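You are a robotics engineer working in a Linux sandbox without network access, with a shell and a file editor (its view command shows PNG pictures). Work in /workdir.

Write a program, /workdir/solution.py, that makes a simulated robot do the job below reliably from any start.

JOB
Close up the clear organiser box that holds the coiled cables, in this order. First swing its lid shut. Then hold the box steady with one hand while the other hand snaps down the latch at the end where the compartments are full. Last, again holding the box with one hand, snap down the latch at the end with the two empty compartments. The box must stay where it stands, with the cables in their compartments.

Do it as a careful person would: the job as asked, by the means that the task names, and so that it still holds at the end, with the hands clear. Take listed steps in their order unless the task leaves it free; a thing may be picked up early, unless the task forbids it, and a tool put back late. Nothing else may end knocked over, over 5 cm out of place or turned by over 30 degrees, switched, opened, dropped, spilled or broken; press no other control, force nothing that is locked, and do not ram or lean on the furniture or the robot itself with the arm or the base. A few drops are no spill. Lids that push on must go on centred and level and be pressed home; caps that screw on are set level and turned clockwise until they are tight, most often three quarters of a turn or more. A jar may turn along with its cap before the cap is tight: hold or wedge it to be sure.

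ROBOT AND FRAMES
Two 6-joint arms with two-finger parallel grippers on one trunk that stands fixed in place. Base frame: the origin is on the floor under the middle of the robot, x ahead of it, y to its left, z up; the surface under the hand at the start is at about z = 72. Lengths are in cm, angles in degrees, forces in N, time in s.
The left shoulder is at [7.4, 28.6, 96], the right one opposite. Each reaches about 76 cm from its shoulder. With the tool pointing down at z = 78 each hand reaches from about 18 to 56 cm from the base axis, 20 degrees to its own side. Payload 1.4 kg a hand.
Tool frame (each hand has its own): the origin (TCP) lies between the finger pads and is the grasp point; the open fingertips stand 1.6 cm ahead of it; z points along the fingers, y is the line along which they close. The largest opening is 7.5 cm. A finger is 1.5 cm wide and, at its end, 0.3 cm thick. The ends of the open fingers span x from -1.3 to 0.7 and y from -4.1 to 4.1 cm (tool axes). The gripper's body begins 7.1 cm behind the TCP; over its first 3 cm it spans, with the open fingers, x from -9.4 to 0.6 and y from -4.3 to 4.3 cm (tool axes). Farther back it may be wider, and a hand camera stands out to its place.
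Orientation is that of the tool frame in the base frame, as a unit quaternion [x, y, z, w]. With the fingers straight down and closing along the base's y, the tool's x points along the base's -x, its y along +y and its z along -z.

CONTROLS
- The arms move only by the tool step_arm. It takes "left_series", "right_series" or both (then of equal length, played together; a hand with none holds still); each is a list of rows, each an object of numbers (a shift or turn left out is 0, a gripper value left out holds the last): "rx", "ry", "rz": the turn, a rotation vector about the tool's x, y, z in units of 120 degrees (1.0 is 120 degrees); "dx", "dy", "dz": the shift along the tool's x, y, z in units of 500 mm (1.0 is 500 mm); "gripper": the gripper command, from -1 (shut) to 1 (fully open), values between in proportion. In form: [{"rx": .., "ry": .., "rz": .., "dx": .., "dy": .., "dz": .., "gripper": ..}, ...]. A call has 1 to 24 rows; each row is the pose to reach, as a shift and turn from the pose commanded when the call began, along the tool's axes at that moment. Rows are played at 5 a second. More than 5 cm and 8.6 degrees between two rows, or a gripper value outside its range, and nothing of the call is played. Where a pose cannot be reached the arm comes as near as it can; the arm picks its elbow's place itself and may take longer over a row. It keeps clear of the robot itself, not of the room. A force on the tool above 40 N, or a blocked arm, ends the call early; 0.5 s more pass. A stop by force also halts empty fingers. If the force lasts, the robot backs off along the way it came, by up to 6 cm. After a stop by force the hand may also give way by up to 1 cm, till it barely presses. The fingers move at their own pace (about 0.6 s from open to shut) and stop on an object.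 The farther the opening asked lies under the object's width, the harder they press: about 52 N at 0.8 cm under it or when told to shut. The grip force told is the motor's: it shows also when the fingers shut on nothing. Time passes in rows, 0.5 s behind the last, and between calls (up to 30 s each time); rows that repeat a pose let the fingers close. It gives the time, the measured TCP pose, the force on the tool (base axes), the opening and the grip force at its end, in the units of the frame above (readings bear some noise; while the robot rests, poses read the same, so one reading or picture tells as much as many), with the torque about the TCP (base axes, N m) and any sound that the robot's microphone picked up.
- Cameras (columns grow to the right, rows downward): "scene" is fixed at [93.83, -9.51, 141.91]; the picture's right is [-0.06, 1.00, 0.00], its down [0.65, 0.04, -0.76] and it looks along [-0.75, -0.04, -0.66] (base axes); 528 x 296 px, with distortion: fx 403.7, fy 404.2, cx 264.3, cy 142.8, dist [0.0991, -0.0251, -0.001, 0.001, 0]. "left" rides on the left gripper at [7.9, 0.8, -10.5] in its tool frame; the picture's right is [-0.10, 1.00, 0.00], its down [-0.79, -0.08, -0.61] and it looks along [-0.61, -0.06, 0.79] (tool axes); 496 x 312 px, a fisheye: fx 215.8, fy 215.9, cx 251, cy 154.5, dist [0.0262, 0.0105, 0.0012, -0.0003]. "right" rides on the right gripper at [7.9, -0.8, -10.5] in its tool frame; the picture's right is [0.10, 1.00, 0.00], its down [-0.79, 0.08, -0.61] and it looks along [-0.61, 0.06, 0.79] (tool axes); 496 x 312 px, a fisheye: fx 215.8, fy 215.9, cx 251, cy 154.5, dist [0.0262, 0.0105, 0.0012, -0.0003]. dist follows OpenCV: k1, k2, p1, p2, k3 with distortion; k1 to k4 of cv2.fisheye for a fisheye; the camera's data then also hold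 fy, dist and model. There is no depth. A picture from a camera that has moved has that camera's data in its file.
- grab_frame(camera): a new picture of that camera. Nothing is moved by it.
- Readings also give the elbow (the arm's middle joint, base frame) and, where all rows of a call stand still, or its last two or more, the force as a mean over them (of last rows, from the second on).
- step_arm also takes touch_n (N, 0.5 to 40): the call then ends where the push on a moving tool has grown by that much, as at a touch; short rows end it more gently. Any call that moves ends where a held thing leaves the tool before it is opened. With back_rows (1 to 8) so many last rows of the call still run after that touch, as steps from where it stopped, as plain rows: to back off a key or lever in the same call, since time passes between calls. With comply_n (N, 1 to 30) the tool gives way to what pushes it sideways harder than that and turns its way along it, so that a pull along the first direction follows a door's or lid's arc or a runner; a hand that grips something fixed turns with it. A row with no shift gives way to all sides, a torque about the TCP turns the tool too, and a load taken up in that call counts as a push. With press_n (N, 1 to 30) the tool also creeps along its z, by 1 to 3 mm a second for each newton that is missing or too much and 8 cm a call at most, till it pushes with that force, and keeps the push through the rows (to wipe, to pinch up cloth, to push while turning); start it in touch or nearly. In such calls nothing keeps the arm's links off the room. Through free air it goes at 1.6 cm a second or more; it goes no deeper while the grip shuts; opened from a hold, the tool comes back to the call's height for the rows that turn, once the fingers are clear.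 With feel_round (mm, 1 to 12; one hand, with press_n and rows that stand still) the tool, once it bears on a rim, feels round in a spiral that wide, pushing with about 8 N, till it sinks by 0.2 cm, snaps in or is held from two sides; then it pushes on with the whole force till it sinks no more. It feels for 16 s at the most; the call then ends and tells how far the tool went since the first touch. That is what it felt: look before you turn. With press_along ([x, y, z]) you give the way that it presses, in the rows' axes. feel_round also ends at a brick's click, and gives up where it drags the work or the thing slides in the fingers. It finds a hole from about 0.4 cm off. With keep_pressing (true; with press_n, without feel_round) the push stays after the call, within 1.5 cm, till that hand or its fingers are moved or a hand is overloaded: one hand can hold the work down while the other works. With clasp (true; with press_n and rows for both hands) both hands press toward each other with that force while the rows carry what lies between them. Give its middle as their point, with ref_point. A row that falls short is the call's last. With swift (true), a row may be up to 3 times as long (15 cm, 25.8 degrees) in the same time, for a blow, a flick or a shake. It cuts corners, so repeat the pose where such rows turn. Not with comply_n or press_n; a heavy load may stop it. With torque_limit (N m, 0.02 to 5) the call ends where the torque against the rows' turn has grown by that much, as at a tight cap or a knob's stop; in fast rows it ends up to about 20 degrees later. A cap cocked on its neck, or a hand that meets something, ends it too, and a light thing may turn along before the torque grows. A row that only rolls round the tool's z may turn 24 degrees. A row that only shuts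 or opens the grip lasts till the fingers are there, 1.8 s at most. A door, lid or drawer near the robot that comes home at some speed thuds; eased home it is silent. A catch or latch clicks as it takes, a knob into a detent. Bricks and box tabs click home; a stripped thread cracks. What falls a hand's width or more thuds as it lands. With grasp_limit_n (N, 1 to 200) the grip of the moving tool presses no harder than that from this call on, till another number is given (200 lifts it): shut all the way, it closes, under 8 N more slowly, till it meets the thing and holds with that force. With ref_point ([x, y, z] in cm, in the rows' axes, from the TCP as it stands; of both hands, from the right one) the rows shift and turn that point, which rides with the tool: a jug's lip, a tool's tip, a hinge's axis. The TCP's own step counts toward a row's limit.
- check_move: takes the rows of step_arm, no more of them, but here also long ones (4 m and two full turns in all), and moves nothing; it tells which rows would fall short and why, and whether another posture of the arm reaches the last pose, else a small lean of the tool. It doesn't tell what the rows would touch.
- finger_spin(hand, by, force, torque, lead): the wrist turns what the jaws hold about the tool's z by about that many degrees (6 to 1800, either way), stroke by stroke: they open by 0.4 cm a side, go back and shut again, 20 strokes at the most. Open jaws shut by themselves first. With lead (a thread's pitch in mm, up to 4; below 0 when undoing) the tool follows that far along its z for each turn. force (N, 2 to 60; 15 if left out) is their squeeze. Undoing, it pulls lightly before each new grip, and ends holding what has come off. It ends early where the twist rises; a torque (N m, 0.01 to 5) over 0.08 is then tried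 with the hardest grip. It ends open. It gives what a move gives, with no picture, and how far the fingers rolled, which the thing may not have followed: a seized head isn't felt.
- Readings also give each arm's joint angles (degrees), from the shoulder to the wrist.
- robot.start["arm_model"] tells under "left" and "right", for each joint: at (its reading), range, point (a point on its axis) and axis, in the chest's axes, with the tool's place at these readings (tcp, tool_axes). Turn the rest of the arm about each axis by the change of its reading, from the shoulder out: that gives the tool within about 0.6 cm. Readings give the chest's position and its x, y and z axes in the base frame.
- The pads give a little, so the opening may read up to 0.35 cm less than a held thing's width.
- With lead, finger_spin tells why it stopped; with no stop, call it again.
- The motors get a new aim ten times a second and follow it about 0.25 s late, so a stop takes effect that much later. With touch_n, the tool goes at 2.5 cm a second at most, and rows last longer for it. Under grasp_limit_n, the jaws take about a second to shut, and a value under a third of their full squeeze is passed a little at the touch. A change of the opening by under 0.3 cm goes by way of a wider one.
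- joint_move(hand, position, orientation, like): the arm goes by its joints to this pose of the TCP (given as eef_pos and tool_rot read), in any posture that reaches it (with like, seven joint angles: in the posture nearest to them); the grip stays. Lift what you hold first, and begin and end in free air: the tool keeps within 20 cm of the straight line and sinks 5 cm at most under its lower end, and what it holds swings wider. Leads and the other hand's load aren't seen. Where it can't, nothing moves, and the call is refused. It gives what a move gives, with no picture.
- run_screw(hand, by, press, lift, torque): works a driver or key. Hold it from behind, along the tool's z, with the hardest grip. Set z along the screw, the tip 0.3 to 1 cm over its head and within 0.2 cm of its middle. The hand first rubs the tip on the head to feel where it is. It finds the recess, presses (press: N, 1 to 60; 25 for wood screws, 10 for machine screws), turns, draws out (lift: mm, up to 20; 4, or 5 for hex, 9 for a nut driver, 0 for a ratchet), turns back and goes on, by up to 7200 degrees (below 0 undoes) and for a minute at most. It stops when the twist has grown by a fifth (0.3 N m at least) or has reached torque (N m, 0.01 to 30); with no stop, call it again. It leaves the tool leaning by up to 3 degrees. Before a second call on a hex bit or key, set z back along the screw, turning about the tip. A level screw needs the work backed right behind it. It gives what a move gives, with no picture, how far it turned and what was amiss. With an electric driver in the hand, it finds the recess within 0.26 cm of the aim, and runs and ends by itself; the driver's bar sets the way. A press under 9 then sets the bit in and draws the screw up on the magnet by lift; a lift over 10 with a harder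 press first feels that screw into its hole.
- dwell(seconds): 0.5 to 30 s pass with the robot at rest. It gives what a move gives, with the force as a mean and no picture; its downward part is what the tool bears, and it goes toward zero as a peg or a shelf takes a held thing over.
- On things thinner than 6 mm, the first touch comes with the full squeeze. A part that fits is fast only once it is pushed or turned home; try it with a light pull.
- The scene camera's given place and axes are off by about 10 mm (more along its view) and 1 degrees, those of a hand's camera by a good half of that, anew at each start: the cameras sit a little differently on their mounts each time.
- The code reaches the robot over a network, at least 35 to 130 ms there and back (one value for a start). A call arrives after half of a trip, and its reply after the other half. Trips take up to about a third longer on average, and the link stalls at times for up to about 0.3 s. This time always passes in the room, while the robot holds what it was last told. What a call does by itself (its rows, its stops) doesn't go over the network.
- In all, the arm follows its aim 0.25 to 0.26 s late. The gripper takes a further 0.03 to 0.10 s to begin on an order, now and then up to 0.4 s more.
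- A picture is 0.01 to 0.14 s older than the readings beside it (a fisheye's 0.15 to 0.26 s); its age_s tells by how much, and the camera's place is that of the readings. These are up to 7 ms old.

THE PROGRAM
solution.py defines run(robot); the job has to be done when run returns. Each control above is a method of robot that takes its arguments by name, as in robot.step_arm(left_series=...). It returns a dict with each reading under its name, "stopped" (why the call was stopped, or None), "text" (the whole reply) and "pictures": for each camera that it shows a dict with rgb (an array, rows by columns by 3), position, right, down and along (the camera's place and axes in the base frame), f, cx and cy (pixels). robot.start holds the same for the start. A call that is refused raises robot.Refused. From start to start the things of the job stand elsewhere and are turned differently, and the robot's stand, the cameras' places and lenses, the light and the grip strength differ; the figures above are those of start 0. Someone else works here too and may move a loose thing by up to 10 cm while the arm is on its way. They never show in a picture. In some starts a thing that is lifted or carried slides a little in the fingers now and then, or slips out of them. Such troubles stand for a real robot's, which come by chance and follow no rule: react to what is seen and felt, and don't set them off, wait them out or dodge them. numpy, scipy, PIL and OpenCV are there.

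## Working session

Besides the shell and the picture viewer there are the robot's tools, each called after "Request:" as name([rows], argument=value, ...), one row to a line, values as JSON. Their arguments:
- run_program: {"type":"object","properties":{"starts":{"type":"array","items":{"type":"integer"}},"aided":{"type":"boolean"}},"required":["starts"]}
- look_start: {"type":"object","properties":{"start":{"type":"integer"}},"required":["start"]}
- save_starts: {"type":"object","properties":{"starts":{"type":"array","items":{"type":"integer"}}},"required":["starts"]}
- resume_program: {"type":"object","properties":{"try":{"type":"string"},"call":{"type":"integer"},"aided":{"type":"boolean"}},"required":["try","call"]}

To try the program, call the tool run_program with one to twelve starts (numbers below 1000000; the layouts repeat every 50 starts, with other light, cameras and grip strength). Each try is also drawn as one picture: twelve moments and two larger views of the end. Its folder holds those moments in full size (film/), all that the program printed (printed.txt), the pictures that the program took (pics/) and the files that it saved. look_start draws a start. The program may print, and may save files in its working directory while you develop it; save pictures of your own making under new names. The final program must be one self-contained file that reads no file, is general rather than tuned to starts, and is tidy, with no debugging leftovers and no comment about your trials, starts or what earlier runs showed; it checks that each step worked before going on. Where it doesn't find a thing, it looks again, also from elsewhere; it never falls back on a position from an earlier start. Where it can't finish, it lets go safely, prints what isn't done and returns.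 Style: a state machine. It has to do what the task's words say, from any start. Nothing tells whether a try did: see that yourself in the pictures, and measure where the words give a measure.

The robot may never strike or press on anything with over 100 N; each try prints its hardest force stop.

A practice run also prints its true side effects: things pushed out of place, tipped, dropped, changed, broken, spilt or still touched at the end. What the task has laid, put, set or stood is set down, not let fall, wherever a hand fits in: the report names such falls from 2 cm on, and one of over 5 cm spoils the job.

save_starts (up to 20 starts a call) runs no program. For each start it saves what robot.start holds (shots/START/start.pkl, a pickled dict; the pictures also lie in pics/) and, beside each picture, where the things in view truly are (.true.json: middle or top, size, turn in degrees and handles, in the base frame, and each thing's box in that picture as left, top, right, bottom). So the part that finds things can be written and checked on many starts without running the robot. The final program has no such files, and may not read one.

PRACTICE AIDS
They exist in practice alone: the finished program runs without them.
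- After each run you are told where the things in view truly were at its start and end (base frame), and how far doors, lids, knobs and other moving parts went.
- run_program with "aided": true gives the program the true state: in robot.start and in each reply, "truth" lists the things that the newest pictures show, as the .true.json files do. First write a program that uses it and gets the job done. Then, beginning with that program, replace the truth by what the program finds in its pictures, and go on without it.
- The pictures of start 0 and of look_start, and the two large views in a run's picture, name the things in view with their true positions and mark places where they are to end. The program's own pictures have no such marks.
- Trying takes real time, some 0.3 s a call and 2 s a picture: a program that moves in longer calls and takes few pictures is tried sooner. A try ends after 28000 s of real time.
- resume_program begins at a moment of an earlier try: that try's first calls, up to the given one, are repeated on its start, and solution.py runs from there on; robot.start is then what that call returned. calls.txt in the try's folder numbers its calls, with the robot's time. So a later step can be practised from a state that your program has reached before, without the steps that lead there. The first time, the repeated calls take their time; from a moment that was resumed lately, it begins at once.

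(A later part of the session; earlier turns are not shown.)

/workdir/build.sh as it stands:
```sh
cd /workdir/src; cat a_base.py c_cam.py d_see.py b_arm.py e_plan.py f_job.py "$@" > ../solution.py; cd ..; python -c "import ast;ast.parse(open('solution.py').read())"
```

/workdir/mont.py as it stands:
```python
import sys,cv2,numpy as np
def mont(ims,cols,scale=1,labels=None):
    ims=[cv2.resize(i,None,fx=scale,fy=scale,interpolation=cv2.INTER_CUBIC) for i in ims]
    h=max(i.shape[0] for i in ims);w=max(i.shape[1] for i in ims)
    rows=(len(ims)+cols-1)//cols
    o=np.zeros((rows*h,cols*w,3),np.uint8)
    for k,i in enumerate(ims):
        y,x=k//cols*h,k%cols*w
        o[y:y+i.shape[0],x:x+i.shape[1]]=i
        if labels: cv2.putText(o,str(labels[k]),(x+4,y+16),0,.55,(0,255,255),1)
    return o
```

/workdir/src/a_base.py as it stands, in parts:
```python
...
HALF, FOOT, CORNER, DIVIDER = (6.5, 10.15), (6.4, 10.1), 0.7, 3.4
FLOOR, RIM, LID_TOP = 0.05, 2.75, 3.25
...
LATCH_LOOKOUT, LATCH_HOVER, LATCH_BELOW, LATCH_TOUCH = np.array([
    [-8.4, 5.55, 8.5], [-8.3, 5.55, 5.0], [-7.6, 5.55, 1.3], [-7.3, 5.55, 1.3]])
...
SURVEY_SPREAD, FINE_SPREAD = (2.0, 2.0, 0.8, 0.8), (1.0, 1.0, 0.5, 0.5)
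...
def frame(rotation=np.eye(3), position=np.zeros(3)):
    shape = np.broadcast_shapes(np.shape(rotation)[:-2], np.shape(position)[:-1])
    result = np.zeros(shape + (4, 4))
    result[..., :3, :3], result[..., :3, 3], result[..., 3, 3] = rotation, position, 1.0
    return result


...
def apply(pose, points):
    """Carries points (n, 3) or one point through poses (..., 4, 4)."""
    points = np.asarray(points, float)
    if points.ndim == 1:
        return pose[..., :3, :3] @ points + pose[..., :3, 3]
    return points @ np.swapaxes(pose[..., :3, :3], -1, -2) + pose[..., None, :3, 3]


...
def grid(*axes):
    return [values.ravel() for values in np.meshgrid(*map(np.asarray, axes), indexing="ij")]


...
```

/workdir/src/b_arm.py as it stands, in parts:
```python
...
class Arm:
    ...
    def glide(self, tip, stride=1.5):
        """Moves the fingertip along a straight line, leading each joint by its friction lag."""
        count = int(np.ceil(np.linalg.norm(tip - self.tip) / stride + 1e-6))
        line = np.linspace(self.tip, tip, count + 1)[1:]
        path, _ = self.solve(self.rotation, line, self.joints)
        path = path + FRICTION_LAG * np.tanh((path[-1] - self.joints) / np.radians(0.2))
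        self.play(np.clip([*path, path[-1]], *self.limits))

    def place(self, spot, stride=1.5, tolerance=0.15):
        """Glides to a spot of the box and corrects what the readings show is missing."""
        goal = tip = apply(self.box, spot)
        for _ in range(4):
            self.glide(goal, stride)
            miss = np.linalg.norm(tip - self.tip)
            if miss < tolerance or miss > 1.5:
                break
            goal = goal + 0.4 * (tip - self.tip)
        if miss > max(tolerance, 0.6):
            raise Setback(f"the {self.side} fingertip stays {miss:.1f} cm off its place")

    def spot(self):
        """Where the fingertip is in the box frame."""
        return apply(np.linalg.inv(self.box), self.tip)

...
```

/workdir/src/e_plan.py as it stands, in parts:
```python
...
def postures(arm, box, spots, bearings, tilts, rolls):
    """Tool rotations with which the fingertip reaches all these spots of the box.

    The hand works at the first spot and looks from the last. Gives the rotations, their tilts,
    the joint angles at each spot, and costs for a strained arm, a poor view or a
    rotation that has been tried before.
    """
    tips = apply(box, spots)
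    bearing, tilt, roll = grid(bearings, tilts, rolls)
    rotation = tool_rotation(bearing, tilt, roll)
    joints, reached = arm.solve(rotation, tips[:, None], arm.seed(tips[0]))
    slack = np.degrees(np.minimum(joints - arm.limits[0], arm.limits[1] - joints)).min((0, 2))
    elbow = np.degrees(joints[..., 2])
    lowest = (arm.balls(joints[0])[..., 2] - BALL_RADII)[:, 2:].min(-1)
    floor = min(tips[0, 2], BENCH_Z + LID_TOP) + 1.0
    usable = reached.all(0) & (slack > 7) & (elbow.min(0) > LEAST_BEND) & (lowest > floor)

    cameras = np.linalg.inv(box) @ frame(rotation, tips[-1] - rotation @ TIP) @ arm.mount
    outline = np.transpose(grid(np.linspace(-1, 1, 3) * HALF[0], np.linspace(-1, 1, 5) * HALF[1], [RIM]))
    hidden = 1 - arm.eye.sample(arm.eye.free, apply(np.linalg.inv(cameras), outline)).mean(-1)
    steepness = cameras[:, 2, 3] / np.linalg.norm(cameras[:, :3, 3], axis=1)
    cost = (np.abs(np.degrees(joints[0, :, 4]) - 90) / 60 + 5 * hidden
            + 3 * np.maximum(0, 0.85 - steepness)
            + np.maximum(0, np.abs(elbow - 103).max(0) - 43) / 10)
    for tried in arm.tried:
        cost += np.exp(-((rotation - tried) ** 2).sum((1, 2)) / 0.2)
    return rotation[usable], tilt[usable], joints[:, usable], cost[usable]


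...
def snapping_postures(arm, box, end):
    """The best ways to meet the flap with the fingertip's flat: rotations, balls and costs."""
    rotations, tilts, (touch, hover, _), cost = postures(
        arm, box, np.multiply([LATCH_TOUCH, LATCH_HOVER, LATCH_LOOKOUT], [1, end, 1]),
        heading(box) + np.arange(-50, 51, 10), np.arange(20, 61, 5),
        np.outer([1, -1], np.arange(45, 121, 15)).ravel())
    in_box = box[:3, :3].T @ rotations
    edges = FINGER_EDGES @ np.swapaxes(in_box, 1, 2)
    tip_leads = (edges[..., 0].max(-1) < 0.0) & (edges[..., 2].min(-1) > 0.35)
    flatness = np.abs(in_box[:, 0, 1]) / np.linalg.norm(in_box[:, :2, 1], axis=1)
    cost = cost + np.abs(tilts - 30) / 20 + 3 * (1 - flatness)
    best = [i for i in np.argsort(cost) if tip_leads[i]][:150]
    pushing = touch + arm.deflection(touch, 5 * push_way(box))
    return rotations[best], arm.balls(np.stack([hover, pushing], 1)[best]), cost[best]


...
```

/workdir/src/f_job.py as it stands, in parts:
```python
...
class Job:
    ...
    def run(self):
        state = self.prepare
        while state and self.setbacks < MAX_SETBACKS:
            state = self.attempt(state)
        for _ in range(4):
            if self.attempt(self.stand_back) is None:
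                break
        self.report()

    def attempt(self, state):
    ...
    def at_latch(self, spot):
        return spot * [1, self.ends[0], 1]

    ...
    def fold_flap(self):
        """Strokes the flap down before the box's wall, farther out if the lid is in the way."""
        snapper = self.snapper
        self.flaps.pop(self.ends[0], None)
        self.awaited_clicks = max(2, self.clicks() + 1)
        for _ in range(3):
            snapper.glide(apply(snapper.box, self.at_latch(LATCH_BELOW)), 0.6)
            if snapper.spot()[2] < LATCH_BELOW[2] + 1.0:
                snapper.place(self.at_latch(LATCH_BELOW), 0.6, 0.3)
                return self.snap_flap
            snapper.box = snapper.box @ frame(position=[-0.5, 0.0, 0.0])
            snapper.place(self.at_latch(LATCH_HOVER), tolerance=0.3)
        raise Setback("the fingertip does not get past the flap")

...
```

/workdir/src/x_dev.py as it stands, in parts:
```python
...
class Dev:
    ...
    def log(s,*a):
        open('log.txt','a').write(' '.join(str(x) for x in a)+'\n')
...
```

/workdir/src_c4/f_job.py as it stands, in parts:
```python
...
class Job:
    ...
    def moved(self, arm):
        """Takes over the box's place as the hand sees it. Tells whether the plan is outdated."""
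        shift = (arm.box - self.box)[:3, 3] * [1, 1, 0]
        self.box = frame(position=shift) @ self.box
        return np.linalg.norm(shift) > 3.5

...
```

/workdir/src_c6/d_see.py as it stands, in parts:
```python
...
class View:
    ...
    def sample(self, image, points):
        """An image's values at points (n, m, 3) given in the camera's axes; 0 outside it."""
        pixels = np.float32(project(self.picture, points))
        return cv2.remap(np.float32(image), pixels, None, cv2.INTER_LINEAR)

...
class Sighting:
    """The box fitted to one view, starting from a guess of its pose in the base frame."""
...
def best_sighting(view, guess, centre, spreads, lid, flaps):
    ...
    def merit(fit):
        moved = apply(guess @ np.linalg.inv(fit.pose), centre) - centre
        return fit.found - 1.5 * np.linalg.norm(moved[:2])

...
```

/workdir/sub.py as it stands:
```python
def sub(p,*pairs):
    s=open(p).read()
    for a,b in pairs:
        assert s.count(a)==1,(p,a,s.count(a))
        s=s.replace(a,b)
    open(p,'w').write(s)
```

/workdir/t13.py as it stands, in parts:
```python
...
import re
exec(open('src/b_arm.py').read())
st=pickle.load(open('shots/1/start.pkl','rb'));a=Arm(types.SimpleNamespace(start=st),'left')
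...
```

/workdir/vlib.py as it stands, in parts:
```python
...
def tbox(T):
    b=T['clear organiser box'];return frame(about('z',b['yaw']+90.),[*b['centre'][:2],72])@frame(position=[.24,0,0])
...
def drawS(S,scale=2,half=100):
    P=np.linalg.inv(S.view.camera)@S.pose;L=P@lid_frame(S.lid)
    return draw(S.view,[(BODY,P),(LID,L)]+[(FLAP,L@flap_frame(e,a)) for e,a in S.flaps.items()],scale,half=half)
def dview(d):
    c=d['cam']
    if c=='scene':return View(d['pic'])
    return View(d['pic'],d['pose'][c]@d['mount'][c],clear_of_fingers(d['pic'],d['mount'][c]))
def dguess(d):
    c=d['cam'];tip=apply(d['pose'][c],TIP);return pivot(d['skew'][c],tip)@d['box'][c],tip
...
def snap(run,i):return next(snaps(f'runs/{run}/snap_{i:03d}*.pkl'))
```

```bash
cd /workdir && python lg.py 026; python lg.py 026_start1 full | sed -n 4,34p | cut -c1-150
```

```text
#### 026_start1
thud > == survey 19.6 [0, 88, 88] d[0. 0.] 0 p0,0,0 [47.78 16.5 ] -13.6 true [47.63 16.14] -15.0 lid 0 full 0.42
7r:0.53 8r:0.40 vs[-1.13, 3.23, -0.7] chg[-0.21, 2.17, -1.6] 9l:0.52 fold[0, 88, 88][-7.71 5.64 1.44] 10l:0.46 > BULGE 1.40 cam [-6.5 14.86 16.34] [0, 43.8, 87.9] d[-0.48 -0.13] 1 p-3,-7,-4
  !! the latch is not surely snapped; it stands out 1.4 cm
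  == survey 95.3 [0, 43.8, 87.9] d[-0.48 -0.13] 1 p-3,-7,-4 [46.78 17.01] -13.8 true [47.13 16.14] -14.0 lid 0 full 0.73
14r:0.40 15r:0.35 16l:0.51 click click fold[0, 0, 87.9][-7.61 5.71 1.35] 17l:0.43 > BULGE 0.30 cam [-8.57 1.9 21.12] [0, 0, 87.9] d[-0.51 -0.03] 1 p-3,-8,-3
18r:0.45 19r:0.45 20l:0.51 click > !! the right fingertip stays 0.8 cm off its place
fold[0, 0, 14.6][-7.51 -5.23 2.07] > == survey 216.2 [0, 0, 16.0] d[-0.41 -0. ] 1 p-4,-9,-4 [47.27 16.2 ] -12.2 true [47.23 16.24] -14.0 lid 0 full 1.33
24r:0.34 vs[-1.33, 1.59, 0.2] 25r:0.41 vs[-0.74, 1.54, 0.25] 26r:0.41 vs[-0.56, 1.49, 0.22] 27l:0.50 fold[0, 0, 16.0][-7.69 -5.47 1.48] click 28l:0.42 > BULGE 0.30 cam [-8.22 -8.36 20.12] [0, 0, 0] d[-0.41 -0. ] 1 p-4,-10,-5
  END 295.8 [0, 0, 0] d[-0.41 -0. ] 1 p-4,-10,-5
#### 026_start17
  == survey 19.5 [86.3, N, N] d[0. -0.] 0 p [61.76 -4.44] -15.9 true [60.93 -4.36] -15.0 lid 86.0 full 0.48
7r:0.44 thud > == survey 49.0 [0, N, 88] d[0. -0.] 0 p0,0,0 [61.54 -4.66] -15.2 true [60.93 -4.36] -15.0 lid 0 full 0.82
11l:0.39 12l:0.40 13r:0.37 click fold[0, 15.9, 88][-7.61 5.53 1.37] click 14r:0.46 > BULGE 0.25 cam [-8.95 8.13 16.69] [0, 0, 88] d[0.19 0.05] -1 p-2,-2,-2
15l:0.46 16l:0.45 17r:0.37 click fold[0, 0, 15.9][-7.65 -5.67 1.42] click 18r:0.44 > BULGE 0.34 cam [-6.5 -10.11 20.96] [0, 0, 0] d[0.29 0.07] -1 p-3,-6,-3
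  END 167.1 [0, 0, 0] d[0.29 0.07] -1 p-3,-6,-3
#### 026_start19
  == survey 21.0 [86.2, N, N] d[0. 0.] 0 p [69.58 -7.26] -15.2 true [67.53 -3.86] -15.0 lid 86.0 full 0.67
7r:0.35 8r:0.39 thud > == survey 60.3 [0, N, 110.0] d[0.48 0.14] 2 p1,-1,1 [70.56 -7.19] -13.9 true [68.03 -3.85] -13.0 lid 0 full 1.09
12l:0.39 13l:0.40 14l:0.41 15r:0.38 click fold[0, 16.0, 110.0][-7.57 5.56 1.37] click 16l:0.38 > BULGE 0.10 cam [-9.17 12.42 13.14] [0, 0, 110.0] d[0.58 0.16] 2 p0,-3,0
17l:0.42 18l:0.42 19r:0.40 fold[0, 0, 31.3][-7.55 -5.6 1.45] click click 20r:0.41 > BULGE 0.40 cam [-6.5 -10.13 19.8 ] [0, 0, 0] d[0.58 0.16] 2 p-1,-6,-2
  END 195.6 [0, 0, 0] d[0.58 0.16] 2 p-1,-6,-2
#### 026_start7
  == survey 19.2 [86.1, N, N] d[0. -0.] 0 p0,0,0 [41.45 7.52] -15.5 true [40.93 8.54] -15.0 lid 86.0 full 0.58
7r:0.39 thud > == survey 47.3 [0, N, 88] d[0. -0.] 0 p0,0,0 [40.92 7.94] -15.7 true [40.93 8.54] -15.0 lid 0 full 0.87
11l:0.41 12l:0.43 13r:0.26 click fold[0, 16.0, 88][-7.77 5.53 1.21] click 14r:0.48 > BULGE 0.35 cam [-8.15 7.11 20.52] [0, 0, 88] d[-0.05 0.19] -1 p-3,-2,-3
15l:0.51 16l:0.45 17r:0.39 click fold[0, 0, 16.0][-7.75 -5.56 1.3 ] click 18r:0.45 > BULGE 0.33 cam [-6.5 0. 20.88] [0, 0, 0] d[-0.05 0.19] -1 p-4,-2,-4
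  END 179.3 [0, 0, 0] d[-0.05 0.19] -1 p-4,-2,-4
== survey 19.6 [0, 88, 88] d[0. 0.] 0 p0,0,0 [47.78 16.5 ] -13.6 true [47.63 16.14] -15.0 lid 0 full 0.42
see 7 right q 0.53 lid 0 u0.01 chg [-0.89 0.7 0.89] vs true [-0.86 1.06 0.89] skew [0. -4.2 -1.5] tilt 50 e67
see 8 right q 0.40 lid 0 u0 chg [-0.21 2.17 -1.6 ] vs true [-1.13 3.23 -0.7 ] skew [-1.1 -5.5 -2.5] tilt 50 e64
== aim_at_flap 46.9 [0, 88, 88] d[0. 0.] 0 p0,0,0
see 9 left q 0.52 lid -0 u0.03 chg [1.07 -1. 0.13] vs true [0.24 0.09 0.13] skew [-0.4 -2.1 1.9] tilt 10 e62
press left [0, 88, 88] d[-0.1 -0.03] 0 p-1,-2,0 [3.13 5.77 3.53] [-0.18 -0.1 -2.67]
press left [0, 88, 88] d[-0.1 -0.03] 0 p-1,-2,0 [3.11 5.71 3.39] [0.06 0.18 -10.44]
== hold_box 57.7 [0, 88, 88] d[-0.1 -0.03] 0 p-1,-2,0 [3.13 5.77 3.53] [3.11 5.71 3.39] [0.06 0.18 -10.44]
== fold_flap 60.8 [0, 88, 88] d[-0.1 -0.03] 0 p-1,-2,0 [-7.71 5.64 1.44]
press right [0, 88, 88] d[-0.1 -0.03] 0 p-1,-2,0 [-6.93 5.3 1.26] [0.33 -0.15 -0.15] hold [3.07 5.74 3.4 ] [-0.59 0.1 -10.39]
press right [0, 87.9, 88] d[-0.1 -0.03] 0 p-1,-2,0 [-6.88 5.07 1.16] [1.47 0.34 -0.69] hold [2.92 5.72 3.37] [-1.15 0.12 -10.48]
press right [0, 83.6, 88] d[-0.1 -0.03] 0 p-1,-2,0 [-6.8 4.89 0.94] [2.31 0.38 -1.02] hold [2.83 5.76 3.39] [-1.8 0.12 -10.47]
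press right [0, 75.3, 88] d[-0.1 -0.03] 0 p-1,-2,-1 [-6.72 4.77 0.68] [3.3 0.69 -1.49] hold [2.82 5.75 3.36] [-2.51 0.14 -10.41]
press right [0, 72.2, 88] d[-0.1 -0.03] 0 p-1,-3,0 [-6.67 4.74 0.62] [3.92 0.1 -1.97] hold [2.75 5.71 3.34] [-3.13 0.1 -10.52]
press right [0, 69.2, 88] d[-0.1 -0.03] 0 p-2,-4,-1 [-6.65 4.7 0.45] [5. 0.33 -2.62] hold [2.69 5.71 3.35] [-3.89 0.12 -10.31]
press right [0, 64.9, 88] d[-0.19 -0.05] 1 p-2,-5,-2 [-6.61 4.65 0.35] [5.82 0.14 -3.02] hold [2.61 5.72 3.32] [-4.72 0.09 -9.94]
press right [0, 59.9, 88] d[-0.29 -0.07] 1 p-2,-6,-2 [-6.6 4.55 0.18] [6.69 -0.1 -3.78] hold [2.51 5.74 3.3 ] [-5.33 0.05 -9.95]
press right [0, 47.3, 88] d[-0.48 -0.13] 1 p-2,-6,-3 [-6.62 4.46 -0.07] [7.21 -1.02 -4.28] hold [2.26 5.73 3.28] [-5.51 0.01 -9.78]
press right [0, 46.6, 88] d[-0.48 -0.13] 1 p-2,-6,-3 [-6.58 4.41 -0.19] [8.14 -1.01 -4.65] hold [2.25 5.74 3.28] [-5.52 -0. -9.74]
press right [0, 45.4, 88] d[-0.48 -0.13] 1 p-3,-6,-3 [-6.92 4.7 0.02] [0.82 0.48 -0.32] hold [2.53 5.63 3.35] [0.22 0.11 -10.3 ]
press right [0, 45.3, 88] d[-0.48 -0.13] 1 p-3,-7,-3 [-7. 4.76 0.08] [0.26 0.24 -0.05]
press left [0, 44.7, 88] d[-0.48 -0.13] 1 p-3,-7,-3 [2.6 5.65 3.64] [0.17 -0.08 -1.11]
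== snap_flap 81.6 [0, 43.8, 87.9] d[-0.48 -0.13] 1 p-3,-7,-4
see 10 left q 0.46 lid -0 u0.03 chg [0.06 -1.21 1.16] vs true [-0.29 -0.01 1.16] skew [-1.5 -2.6 3.4] tilt 40 e123
BULGE 1.40 cam [-6.5 14.86 16.34] [0, 43.8, 87.9] d[-0.48 -0.13] 1 p-3,-7,-4
!! the latch is not surely snapped; it stands out 1.4 cm
== check_latch 91.1 [0, 43.8, 87.9] d[-0.48 -0.13] 1 p-3,-7,-4 {-1: 88} 0
== prepare 91.1 [0, 43.8, 87.9] d[-0.48 -0.13] 1 p-3,-7,-4
== survey 95.3 [0, 43.8, 87.9] d[-0.48 -0.13] 1 p-3,-7,-4 [46.78 17.01] -13.8 true [47.13 16.14] -14.0 lid 0 full 0.73
see 14 right q 0.40 lid -0 u0 chg [0.26 0.04 1.23] vs true [-0.3 0.79 1.23] skew [1.1 -0.4 -0.3] tilt 55 e62
see 15 right q 0.35 lid -0 u0.03 chg [-0.17 -0.01 0. ] vs true [-0.47 0.78 1.24] skew [1.3 -0.5 -0.5] tilt 55 e63
```

```bash
cd /workdir && cat > c5.py <<'E'
from vlib import *
run,i=sys.argv[1],int(sys.argv[2])
d=snap(run,i);v=dview(d);g,tip=dguess(d);ims=[]
fits=[Sighting(v,g,tip,sp,0.,d['flaps']) for sp in [(.01,.01,.01,.01),FINE_SPREAD,FINE_SPREAD,FINE_SPREAD,(1.5,1.5,1,1),(1.5,1.5,1,1)]]
fits.append(Sighting(v,g@frame(position=[0,1.8,0]),tip,FINE_SPREAD,0.,d['flaps']))
fits.append(Sighting(v,g@frame(position=[-.2,2.2,-1.6]),tip,FINE_SPREAD,0.,d['flaps']))
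for S in fits:print('%.1f q%.2f'%(S.found,S.quality),apply(np.linalg.inv(g),tip)-apply(np.linalg.inv(S.pose),tip))
cv2.imwrite('v/a.png',np.hstack([drawS(S,2,150) for S in (fits[0],fits[1],fits[-1])]))
E
python c5.py 026_start1 8
```

```text
49.2 q0.27 [-0.  0.  0.]
73.9 q0.40 [-0.03  0.06  0.06]
74.0 q0.40 [-0.03  0.06  0.07]
73.9 q0.40 [-0.03  0.06  0.07]
80.1 q0.42 [-0.18  0.69 -0.48]
79.7 q0.42 [-0.17  0.63 -0.42]
79.4 q0.35 [-0.21  1.21 -0.71]
85.0 q0.41 [-0.29  2.19 -1.7 ]
```

View /workdir/v/a.png

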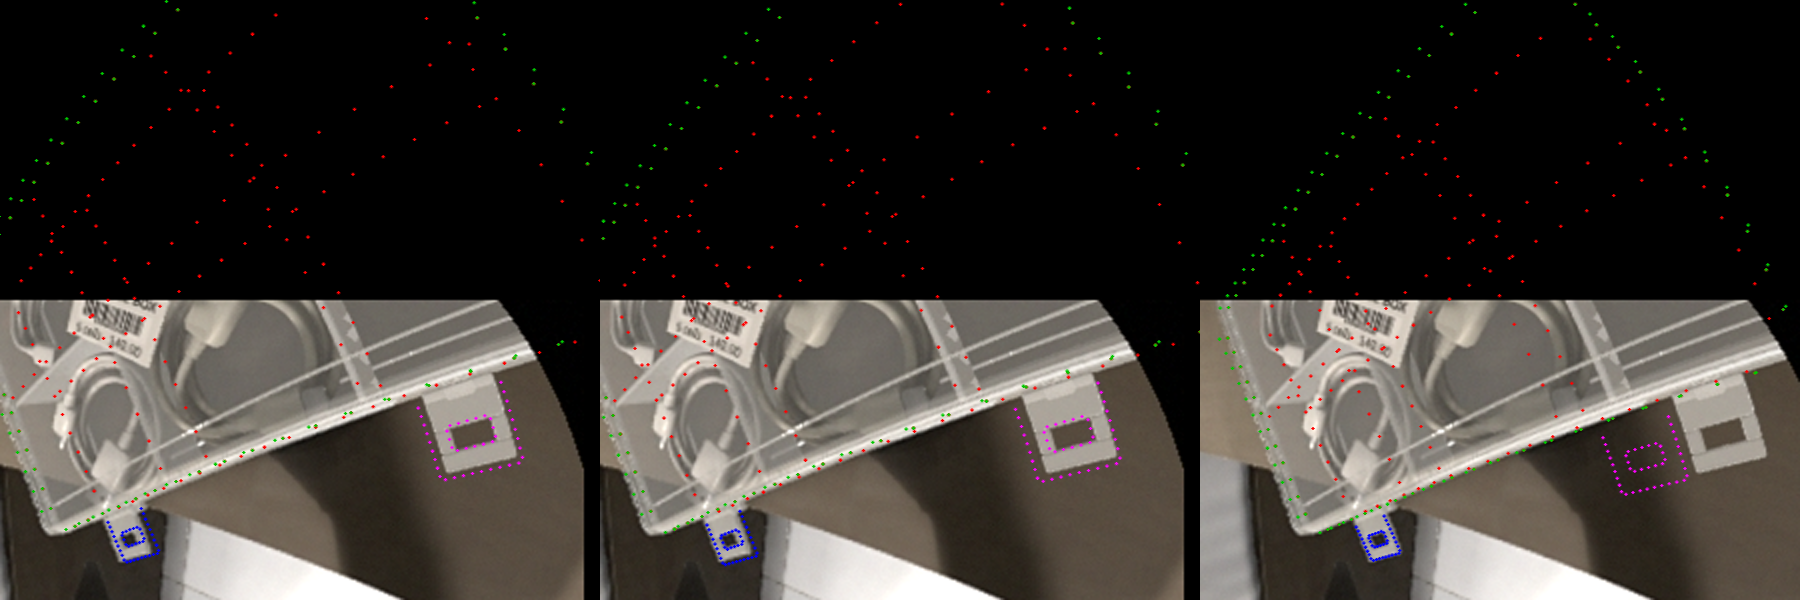

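```bash
cd /workdir && cat > c6.py <<'E'
from vlib import *
import re
outline = np.transpose(grid(np.linspace(-1, 1, 3) * HALF[0], np.linspace(-1, 1, 5) * HALF[1], [RIM]))
for run in sorted(glob.glob('runs/'+sys.argv[1]+'_*')):
    o=[]
    for l in open(run+'/log.txt'):
        if l.strip().startswith('see'):
            w=l.split();d=snap(run[5:],int(w[1]))
            if d['tag']!='aim_at_flap':continue
            v=dview(d);P=np.linalg.inv(v.camera)@tbox(d['truth']);h=1-v.sample(v.free,apply(P[None],outline)).mean();c=np.linalg.inv(P)[:3,3]
            ch=np.array(re.search(r'chg \[([^\]]*)',l)[1].split(),float)
            o.append(f'{w[1]}{w[2][0]} h{h:.2f} s{c[2]/np.linalg.norm(c):.2f} q{w[4]} c{np.linalg.norm(ch):.1f}')
    print(run[5:],' | '.join(o))
E
python c6.py 026
```

```text
026_start1 7r h0.60 s0.85 q0.53 c1.4 | 8r h0.60 s0.82 q0.40 c2.7 | 14r h0.00 s0.45 q0.40 c1.3 | 15r h0.07 s0.39 q0.35 c0.2 | 18r h0.07 s0.74 q0.45 c1.3 | 19r h0.20 s0.70 q0.45 c0.3 | 24r h0.20 s0.62 q0.34 c2.1 | 25r h0.27 s0.60 q0.41 c0.6 | 26r h0.20 s0.52 q0.41 c0.2
026_start17 11l h0.20 s0.78 q0.39 c0.4 | 12l h0.27 s0.74 q0.40 c0.1 | 15l h0.33 s0.77 q0.46 c0.4 | 16l h0.40 s0.73 q0.45 c0.1
026_start19 12l h0.20 s0.66 q0.39 c4.5 | 13l h0.20 s0.74 q0.40 c1.2 | 14l h0.18 s0.72 q0.41 c0.1 | 17l h0.40 s0.72 q0.42 c1.6 | 18l h0.33 s0.69 q0.42 c0.1
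026_start7 11l h0.20 s0.80 q0.41 c2.2 | 12l h0.27 s0.71 q0.43 c0.1 | 15l h0.40 s0.76 q0.51 c3.0 | 16l h0.38 s0.66 q0.45 c0.4
```

```bash
cd /workdir && python - <<'E'
from sub import sub
sub('src/d_see.py',("return fit.found - 1.5 * np.linalg.norm(moved[:2])","return fit.found - 3.0 * np.linalg.norm(moved[:2]) / spreads[0][2]"))
sub('src/e_plan.py',("+ 5 * hidden\n","+ 12 * hidden ** 2\n"),
("rotations, tilts, (touch, hover, _), cost = postures(\n        arm, box, np.multiply([LATCH_TOUCH, LATCH_HOVER, LATCH_LOOKOUT], [1, end, 1]),",
 "rotations, tilts, (touch, _, hover), cost = postures(\n        arm, box, np.multiply([LATCH_TOUCH, LATCH_LOOKOUT, LATCH_HOVER], [1, end, 1]),"))
sub('src/b_arm.py',('''    def place(self, spot, stride=1.5, tolerance=0.15):
        """Glides to a spot of the box and corrects what the readings show is missing."""
''','''    def reach(self, spot, stride, tolerance):
        """Glides to a spot of the box and corrects by the readings. Gives the miss that is left."""
'''),("""            goal = goal + 0.4 * (tip - self.tip)
""","""            goal = goal + 0.4 * (tip - self.tip)
        return miss

    def place(self, spot, stride=1.5, tolerance=0.15):
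        miss = self.reach(spot, stride, tolerance)
"""))
sub('src/f_job.py',("""        for _ in range(3):
            snapper.glide(apply(snapper.box, self.at_latch(LATCH_BELOW)), 0.6)
            if snapper.spot()[2] < LATCH_BELOW[2] + 1.0:
                snapper.place(self.at_latch(LATCH_BELOW), 0.6, 0.3)
                return self.snap_flap
            snapper.box = snapper.box @ frame(position=[-0.5, 0.0, 0.0])
""","""        for _ in range(4):
            if snapper.reach(self.at_latch(LATCH_BELOW), 0.6, 0.3) < 0.5:
                return self.snap_flap
            snapper.box = snapper.box @ frame(position=[-0.4, 0.0, 0.0])
"""))
E
export OMP_NUM_THREADS=1 OPENBLAS_NUM_THREADS=1; python plan_test.py 0 1 5 6 7 12 16 17 19 32 14 31
```

```text
0 47,-15,-15 R b31 t30 r-90 e92 v0 | L b-40 t30 r-120 e104 / R b33 t5 r0 e68 (2,0) F12 g9 gap6 r-8.0 | L b-20 t40 r105 e81 / R b41 t5 r-0 e73 (4,6) F12 g12 gap7 r-8.1 16s
1 48,16,-15 L b-3 t30 r90 e86 v0 | R b50 t50 r-45 e59 / L b-41 t10 r-0 e67 (4,6) F10 g10 gap6 l-7.4 | R b50 t45 r-60 e99 / L b-22 t5 r0 e65 (2,3) F12 g11 gap4 l-7.8 15s
5 46,11,-15 L b-9 t30 r90 e86 v0 | L b-40 t30 r-120 e132 / R b107 t50 r-70 e74 (2,6) F6 g6 gap7 l-7.3 | L b-10 t30 r-105 e143 / R b54 t25 r-0 e68 (4,6) F9 g9 gap5 l-7.9 17s
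6 49,7,-15 L b-11 t30 r90 e68 v0 | L b-10 t30 r-75 e130 / R b101 t45 r-70 e63 (4,6) F6 g6 gap5 l-7.4 | L b0 t30 r-90 e129 / R b64 t25 r0 e63 (4,6) F9 g9 gap5 l-7.8 17s
7 41,9,-15 R b57 t30 r-90 e74 v0 | L b-40 t30 r-120 e144 / R b106 t30 r-35 e67 (4,3) F8 g8 gap7 l-7.4 | R b50 t40 r-60 e123 / L b-34 t5 r0 e67 (4,3) F12 g11 gap6 l-7.8 19s
12 45,12,-15 L b-9 t30 r90 e91 v0 | L b-40 t30 r-120 e135 / R b107 t40 r-35 e61 (2,3) F7 g7 gap7 l-7.4 | R b40 t45 r-75 e109 / L b-28 t5 r-0 e70 (2,3) F12 g11 gap5 l-7.8 17s
16 62,1,-15 R b41 t60 r-90 e58 v0 | L b-40 t35 r-120 e83 / R b93 t55 r-70 e51 (-0,6) F6 g6 gap5 l-8.2 | L b-10 t35 r-105 e93 / R b83 t50 r-70 e69 (4,6) F6 g6 gap5 r-8.1 11s
17 61,-4,-15 R b37 t50 r-90 e60 v0 | L b-40 t30 r-120 e78 / R b88 t55 r-70 e65 (2,6) F6 g6 gap6 l-8.0 | L b-30 t30 r-120 e77 / R b81 t40 r0 e68 (-0,6) F7 g7 gap3 r-8.2 11s
19 68,-4,-15 R b29 t55 r-90 e57 v-8 | L b-40 t40 r-120 e61 / R b85 t55 r-70 e50 (-0,3) F6 g5 gap6 l-8.7 | L b-30 t35 r-120 e59 / R b77 t55 r-70 e59 (4,6) F6 g6 gap6 r-8.2 10s
32 49,15,-15 L b-4 t30 r90 e82 v0 | L b-10 t30 r-75 e133 / R b109 t55 r-70 e60 (-0,6) F6 g6 gap5 l-7.4 | L b-20 t30 r-120 e140 / R b102 t40 r0 e61 (2,6) F8 g8 gap6 l-7.8 14s
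14 54,-4,30 L b-60 t40 r90 e65 v0 | R b10 t30 r120 e118 / L b-104 t35 r0 e67 (4,6) F9 g9 gap8 r-7.9 | R b40 t30 r120 e89 / L b-112 t45 r70 e65 (-0,6) F7 g7 gap5 r-7.3 16s
31 44,6,-15 R b54 t30 r-90 e71 v0 | L b-40 t30 r-120 e137 / R b102 t30 r-35 e67 (4,3) F8 g7 gap7 l-8.3 | L b-20 t30 r-105 e139 / R b52 t15 r-0 e69 (4,6) F11 g11 gap6 l-7.9 19s
```

```bash
cd /workdir && sh build.sh x_dev.py
```

```text
(no output)
```

Request:
run_program(starts=[51,56,66,82,64,88], aided=true)

```text
start 51: the program ran to its end; ended at 145 s after 90 calls; force stops 0; side effects: none; picture: runs/027_start51/film.png
truly, at the start (base frame, cm): organiser box lid middle [53.5, 14.6, 81.3], turned to 80.2 degrees (shut 0.0, open 200.0); clear organiser box middle [47.4, 16.2, 73.3], turned -105.0 degrees; left organiser box latch middle [53.4, 20.4, 88.5], turned to 88.0 degrees (shut 0.0, open 110.0); right organiser box latch middle [50.5, 9.5, 88.5], turned to 88.0 degrees (shut 0.0, open 110.0); red cable middle [65.5, -41.0, 72.2]; right bench drawer middle [28.0, -20.7, 59.3], slid to 0.0 (shut 0.0, open 36.0); front left coiled white cable wide plug middle [44.7, 23.9, 73.4], turned 15.0 degrees; coiled ivory cable small plug middle [41.9, 16.7, 73.6], turned 160.0 degrees; front left coiled white cable middle [46.4, 23.1, 72.7]; front left coiled white cable small plug middle [48.2, 24.8, 73.4], turned 18.0 degrees; coiled ivory cable middle [44.4, 17.1, 72.8]; coiled ivory cable wide plug middle [45.9, 16.3, 73.4], turned -165.0 degrees; back left coiled white cable small plug middle [50.9, 23.4, 73.5], turned 121.0 degrees; back left coiled white cable wide plug middle [52.2, 20.3, 74.1], turned 117.0 degrees; back middle coiled white cable wide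 plug middle [49.2, 15.2, 73.4], turned 25.0 degrees; back left coiled white cable middle [52.5, 22.0, 72.7]
truly, at the end (base frame, cm): organiser box lid middle [47.5, 16.1, 75.3], turned to -0.0 degrees (shut 0.0, open 200.0); clear organiser box middle [47.3, 16.1, 73.3], turned -104.0 degrees; right organiser box latch middle [39.7, 12.3, 74.4], turned to 0.0 degrees (shut 0.0, open 110.0); front left coiled white cable wide plug middle [44.7, 23.9, 73.4], turned 17.0 degrees; front left coiled white cable small plug middle [48.2, 24.7, 73.4], turned 16.0 degrees; front left coiled white cable middle [46.3, 23.1, 72.7]; back left coiled white cable small plug middle [50.8, 23.4, 73.4], turned 120.0 degrees; coiled ivory cable small plug middle [41.9, 16.7, 73.6], turned 161.0 degrees; coiled ivory cable middle [44.4, 17.1, 72.7]; back left coiled white cable wide plug middle [52.2, 20.3, 73.9], turned 119.0 degrees; back left coiled white cable middle [52.5, 22.0, 72.7]; coiled ivory cable wide plug middle [45.9, 16.4, 73.4], turned -164.0 degrees; back middle coiled white cable wide plug middle [49.2, 15.2, 73.4], turned 26.0 degrees; back middle coiled white cable small plug middle [52.3, 16.9, 73.6], turned 25.0 degrees; back middle coiled white cable middle [50.8, 15.0, 72.7]; right white pillow middle [19.4, -69.7, 79.4]
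truly, parts that move: organiser box lid turns from 0 (shut) to 200 (open) degrees: 80.2 at the start, -0 to 80.2 on the way, -0 at the end; left organiser box latch turns from 0 (shut) to 110 (open) degrees: 88 at the start, 0 to 88 on the way, 0 at the end; right organiser box latch turns from 0 (shut) to 110 (open) degrees: 88 at the start, -0 to 88 on the way, 0 at the end; right bench drawer slides from 0 (shut) to 360 (open) mm: 0 at the start, 0 to 0 on the way, 0 at the end; left bench drawer slides from 0 (shut) to 360 (open) mm: 0 at the start, 0 to 0 on the way, 0 at the end
The box is closed up.

start 56: the program ran to its end; ended at 253 s after 157 calls; force stops 0; side effects: none; picture: runs/027_start56/film.png
truly, at the start (base frame, cm): organiser box lid middle [55.7, 5.7, 81.3], turned to 86.3 degrees (shut 0.0, open 200.0); clear organiser box middle [49.0, 7.4, 73.3], turned -105.0 degrees; front left coiled white cable wide plug middle [46.3, 15.3, 73.4], turned 14.0 degrees; coiled ivory cable middle [46.1, 8.4, 72.7]; front left coiled white cable middle [47.9, 14.5, 72.7]; coiled ivory cable wide plug middle [47.6, 6.9, 73.4], turned -174.0 degrees; front left coiled white cable small plug middle [49.8, 16.1, 73.4], turned 19.0 degrees; back middle coiled white cable wide plug middle [50.8, 6.9, 73.4], turned 21.0 degrees; back left coiled white cable wide plug middle [53.6, 11.5, 73.6], turned 114.0 degrees; back left coiled white cable middle [54.1, 13.3, 72.7]; back middle coiled white cable middle [52.4, 6.3, 72.7]; right bench drawer middle [24.5, -24.2, 59.3], slid to 0.0 (shut 0.0, open 36.0)
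truly, at the end (base frame, cm): organiser box lid middle [50.3, 7.4, 75.3], turned to -0.0 degrees (shut 0.0, open 200.0); clear organiser box middle [50.2, 7.4, 73.3], turned -111.0 degrees; left organiser box latch middle [46.2, 15.0, 74.4], turned to 0.0 degrees (shut 0.0, open 110.0); right organiser box latch middle [42.2, 4.5, 74.4], turned to 0.0 degrees (shut 0.0, open 110.0); red cable middle [62.0, -44.5, 72.2]; front left coiled white cable wide plug middle [48.4, 15.5, 73.5], turned 9.0 degrees; front left coiled white cable small plug middle [52.1, 15.8, 73.3], turned 7.0 degrees; front left coiled white cable middle [49.8, 14.5, 72.7]; back left coiled white cable small plug middle [54.7, 14.7, 73.6], turned 102.0 degrees; red cable small plug middle [67.7, -46.3, 72.7], turned 160.0 degrees; coiled ivory cable small plug middle [44.7, 8.4, 73.4], turned 159.0 degrees; coiled ivory cable middle [47.3, 8.6, 72.6]; back left coiled white cable middle [55.9, 12.8, 72.7]; back left coiled white cable wide plug middle [55.4, 11.1, 73.4], turned 113.0 degrees; right white pillow middle [15.8, -73.2, 79.4]; coiled ivory cable wide plug middle [48.8, 7.1, 73.4], turned -178.0 degrees
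truly, parts that move: organiser box lid turns from 0 (shut) to 200 (open) degrees: 86.3 at the start, -0 to 86.3 on the way, -0 at the end; right bench drawer slides from 0 (shut) to 360 (open) mm: 0 at the start, 0 to 0 on the way, 0 at the end; left bench drawer slides from 0 (shut) to 360 (open) mm: 0 at the start, 0 to 0 on the way, 0 at the end; left organiser box latch turns from 0 (shut) to 110 (open) degrees: 88 at the start, -0 to 88 on the way, 0 at the end; right organiser box latch turns from 0 (shut) to 110 (open) degrees: 88 at the start, -0 to 88 on the way, 0 at the end
Setback: the latch is not surely snapped; it stands out 0.6 cm
The box is closed up.

start 66: the program ran to its end; ended at 166 s after 105 calls; force stops 0; side effects: none; picture: runs/027_start66/film.png
truly, at the start (base frame, cm): organiser box lid middle [69.0, -0.5, 81.3], turned to 86.5 degrees (shut 0.0, open 200.0); clear organiser box middle [62.2, 1.3, 73.3], turned -105.0 degrees; coiled ivory cable small plug middle [56.7, 1.7, 73.5], turned 163.0 degrees; front left coiled white cable wide plug middle [59.6, 8.9, 73.4], turned 18.0 degrees; front left coiled white cable middle [61.2, 8.3, 72.7]; coiled ivory cable middle [59.2, 2.3, 72.7]; right bench drawer middle [28.0, -20.7, 59.3], slid to 0.0 (shut 0.0, open 36.0); front left coiled white cable small plug middle [63.2, 9.8, 73.4], turned 13.0 degrees; coiled ivory cable wide plug middle [60.8, 1.0, 73.4], turned -169.0 degrees
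truly, at the end (base frame, cm): organiser box lid middle [62.5, 1.2, 75.3], turned to -0.0 degrees (shut 0.0, open 200.0); clear organiser box middle [62.3, 1.3, 73.3], turned -105.0 degrees; right organiser box latch middle [54.7, -2.5, 74.4], turned to 0.0 degrees (shut 0.0, open 110.0); right white pillow middle [19.4, -69.7, 79.4]; red cable middle [65.5, -40.9, 72.2]; right bench drawer middle [28.0, -20.7, 59.3], slid to 0.0 (shut 0.0, open 36.0)
truly, parts that move: organiser box lid turns from 0 (shut) to 200 (open) degrees: 86.5 at the start, -0 to 86.5 on the way, -0 at the end; right bench drawer slides from 0 (shut) to 360 (open) mm: 0 at the start, 0 to 0 on the way, 0 at the end; left organiser box latch turns from 0 (shut) to 110 (open) degrees: 88 at the start, -0 to 88 on the way, 0 at the end; left bench drawer slides from 0 (shut) to 360 (open) mm: 0 at the start, 0 to 0 on the way, 0 at the end; right organiser box latch turns from 0 (shut) to 110 (open) degrees: 88 at the start, -0 to 88 on the way, 0 at the end
The box is closed up.

start 82: the program ran to its end; ended at 355 s after 213 calls; force stops 0; side effects: none; picture: runs/027_start82/film.png
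truly, at the start (base frame, cm): organiser box lid middle [55.2, 13.3, 81.3], turned to 86.3 degrees (shut 0.0, open 200.0); clear organiser box middle [48.4, 15.1, 73.3], turned -105.0 degrees; coiled ivory cable small plug middle [43.0, 15.7, 73.6], turned 160.0 degrees; front left coiled white cable wide plug middle [45.9, 22.8, 73.4], turned 18.0 degrees; right bench drawer middle [28.0, -20.7, 59.3], slid to 0.0 (shut 0.0, open 36.0); red cable middle [65.5, -41.0, 72.2]; coiled ivory cable middle [45.4, 16.1, 72.7]; front left coiled white cable middle [47.4, 22.0, 72.7]; coiled ivory cable wide plug middle [47.0, 15.3, 73.3], turned -166.0 degrees; front left coiled white cable small plug middle [49.2, 23.7, 73.4], turned 19.0 degrees; back left coiled white cable small plug middle [52.2, 22.7, 73.5], turned 109.0 degrees; back middle coiled white cable wide plug middle [50.2, 14.3, 73.3], turned 23.0 degrees; back left coiled white cable wide plug middle [53.0, 19.1, 73.6], turned 113.0 degrees; back middle coiled white cable small plug middle [53.2, 15.8, 73.4], turned 27.0 degrees; back left coiled white cable middle [53.6, 21.0, 72.7]; back middle coiled white cable middle [51.8, 13.9, 72.7]
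truly, at the end (base frame, cm): organiser box lid middle [48.6, 15.1, 75.3], turned to -0.0 degrees (shut 0.0, open 200.0); clear organiser box middle [48.5, 15.1, 73.3], turned -105.0 degrees; right organiser box latch middle [40.8, 11.4, 74.4], turned to 0.0 degrees (shut 0.0, open 110.0); front left coiled white cable wide plug middle [45.9, 22.7, 73.3], turned 21.0 degrees; front left coiled white cable small plug middle [49.4, 23.7, 73.4], turned 16.0 degrees; front left coiled white cable middle [47.5, 22.0, 72.7]; back left coiled white cable small plug middle [52.3, 23.0, 73.5], turned 104.0 degrees; coiled ivory cable small plug middle [43.0, 15.7, 73.5], turned 160.0 degrees; coiled ivory cable middle [45.5, 16.1, 72.7]; back left coiled white cable middle [53.6, 21.0, 72.7]; coiled ivory cable wide plug middle [47.0, 15.4, 73.4], turned -164.0 degrees; back left coiled white cable wide plug middle [53.1, 19.3, 73.3], turned 115.0 degrees; back middle coiled white cable wide plug middle [50.3, 14.2, 73.3], turned 24.0 degrees; right white pillow middle [19.4, -69.7, 79.4]; back middle coiled white cable small plug middle [53.4, 15.8, 73.3], turned 24.0 degrees; back middle coiled white cable middle [51.8, 13.9, 72.7]
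truly, parts that move: organiser box lid turns from 0 (shut) to 200 (open) degrees: 86.3 at the start, -0 to 86.3 on the way, -0 at the end; right bench drawer slides from 0 (shut) to 360 (open) mm: 0 at the start, 0 to 0 on the way, 0 at the end; left organiser box latch turns from 0 (shut) to 110 (open) degrees: 88 at the start, 0 to 88 on the way, 0 at the end; left bench drawer slides from 0 (shut) to 360 (open) mm: 0 at the start, 0 to 0 on the way, 0 at the end; right organiser box latch turns from 0 (shut) to 110 (open) degrees: 88.6 at the start, -0 to 88.6 on the way, 0 at the end
Setback: the left arm was stopped: stopped in row 2 (right hand): the arm was blocked (hand on something outside); the commanded pose is now the measured one
Setback: the latch is not surely snapped; it stands out 0.7 cm
Setback: the fingertip does not get past the flap
The box is closed up.

start 64: the program ran to its end; ended at 185 s after 108 calls; force stops 0; side effects: none; picture: runs/027_start64/film.png
truly, at the start (base frame, cm): organiser box lid middle [59.9, -0.2, 81.3], turned to 86.2 degrees (shut 0.0, open 200.0); clear organiser box middle [53.9, -3.7, 73.3], turned -60.0 degrees; coiled ivory cable small plug middle [49.6, -7.1, 73.5], turned -154.0 degrees; front left coiled white cable wide plug middle [46.5, 0.0, 73.4], turned 61.0 degrees; front left coiled white cable small plug middle [48.4, 3.0, 73.3], turned 61.0 degrees; front left coiled white cable middle [48.2, 0.5, 72.7]; coiled ivory cable middle [51.1, -5.1, 72.7]; back left coiled white cable small plug middle [51.1, 4.3, 73.4], turned 157.0 degrees; coiled ivory cable wide plug middle [53.0, -4.7, 73.5], turned -125.0 degrees; back left coiled white cable middle [53.4, 4.1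, 72.7]; back left coiled white cable wide plug middle [54.3, 2.5, 73.4], turned 159.0 degrees; back middle coiled white cable wide plug middle [55.8, -3.1, 73.4], turned 71.0 degrees; back middle coiled white cable middle [57.0, -2.1, 72.7]
truly, at the end (base frame, cm): organiser box lid middle [54.0, -3.7, 75.3], turned to -0.0 degrees (shut 0.0, open 200.0); clear organiser box middle [53.9, -3.8, 73.3], turned -60.0 degrees; right bench drawer middle [49.4, -34.9, 59.3], slid to 0.0 (shut 0.0, open 36.0); coiled ivory cable small plug middle [49.7, -7.3, 73.5], turned -154.0 degrees; left bench drawer middle [49.4, 24.8, 59.3], slid to 0.0 (shut 0.0, open 36.0)
truly, parts that move: organiser box lid turns from 0 (shut) to 200 (open) degrees: 86.2 at the start, -0 to 86.2 on the way, -0 at the end; right bench drawer slides from 0 (shut) to 360 (open) mm: 0 at the start, 0 to 0 on the way, 0 at the end; left organiser box latch turns from 0 (shut) to 110 (open) degrees: 88 at the start, -0 to 92.6 on the way, 0 at the end; left bench drawer slides from 0 (shut) to 360 (open) mm: 0 at the start, 0 to 0 on the way, 0 at the end; right organiser box latch turns from 0 (shut) to 110 (open) degrees: 88 at the start, -0 to 88 on the way, 0 at the end
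The box is closed up.

start 88: the program ran to its end; ended at 196 s after 115 calls; force stops 0; side effects: none; picture: runs/027_start88/film.png
truly, at the start (base frame, cm): organiser box lid middle [56.4, -14.2, 81.3], turned to 86.3 degrees (shut 0.0, open 200.0); clear organiser box middle [49.7, -12.4, 73.3], turned -105.0 degrees; coiled ivory cable small plug middle [44.3, -11.8, 73.5], turned 160.0 degrees; front left coiled white cable wide plug middle [47.1, -4.7, 73.4], turned 19.0 degrees; coiled ivory cable middle [46.7, -11.4, 72.7]; coiled ivory cable wide plug middle [48.3, -12.2, 73.3], turned -166.0 degrees; back middle coiled white cable wide plug middle [51.5, -13.3, 73.4], turned 27.0 degrees; front left coiled white cable middle [48.7, -5.4, 72.7]; front left coiled white cable small plug middle [50.5, -3.7, 73.4], turned 18.0 degrees; back middle coiled white cable middle [53.1, -13.5, 72.7]; back middle coiled white cable small plug middle [54.5, -11.6, 73.5], turned 28.0 degrees; back left coiled white cable small plug middle [53.4, -4.8, 73.5], turned 112.0 degrees; back left coiled white cable wide plug middle [54.3, -8.3, 73.4], turned 113.0 degrees; right bench drawer middle [28.0, -27.8, 59.3], slid to 0.0 (shut 0.0, open 36.0); back left coiled white cable middle [54.9, -6.5, 72.7]
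truly, at the end (base frame, cm): organiser box lid middle [49.9, -12.4, 75.3], turned to -0.0 degrees (shut 0.0, open 200.0); clear organiser box middle [49.7, -12.4, 73.3], turned -106.0 degrees; left organiser box latch middle [45.1, -5.3, 74.4], turned to 0.0 degrees (shut 0.0, open 110.0); right organiser box latch middle [42.1, -16.0, 74.4], turned to 0.0 degrees (shut 0.0, open 110.0); coiled ivory cable small plug middle [44.3, -11.7, 73.5], turned 160.0 degrees; coiled ivory cable wide plug middle [48.3, -12.1, 73.3], turned -166.0 degrees; back middle coiled white cable wide plug middle [51.6, -13.4, 73.4], turned 28.0 degrees; coiled ivory cable middle [46.8, -11.3, 72.7]; back middle coiled white cable middle [53.1, -13.5, 72.7]; red cable middle [65.5, -48.0, 72.2]; back middle coiled white cable small plug middle [54.6, -11.7, 73.3], turned 25.0 degrees; back left coiled white cable wide plug middle [54.5, -8.3, 73.4], turned 114.0 degrees; front left coiled white cable wide plug middle [47.3, -4.8, 73.3], turned 20.0 degrees; front left coiled white cable middle [48.8, -5.4, 72.7]
truly, parts that move: organiser box lid turns from 0 (shut) to 200 (open) degrees: 86.3 at the start, -0 to 86.3 on the way, -0 at the end; right bench drawer slides from 0 (shut) to 360 (open) mm: 0 at the start, 0 to 0 on the way, 0 at the end; right organiser box latch turns from 0 (shut) to 110 (open) degrees: 88 at the start, -0 to 88 on the way, 0 at the end; left organiser box latch turns from 0 (shut) to 110 (open) degrees: 88 at the start, -0 to 88 on the way, 0 at the end
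The box is closed up.
```

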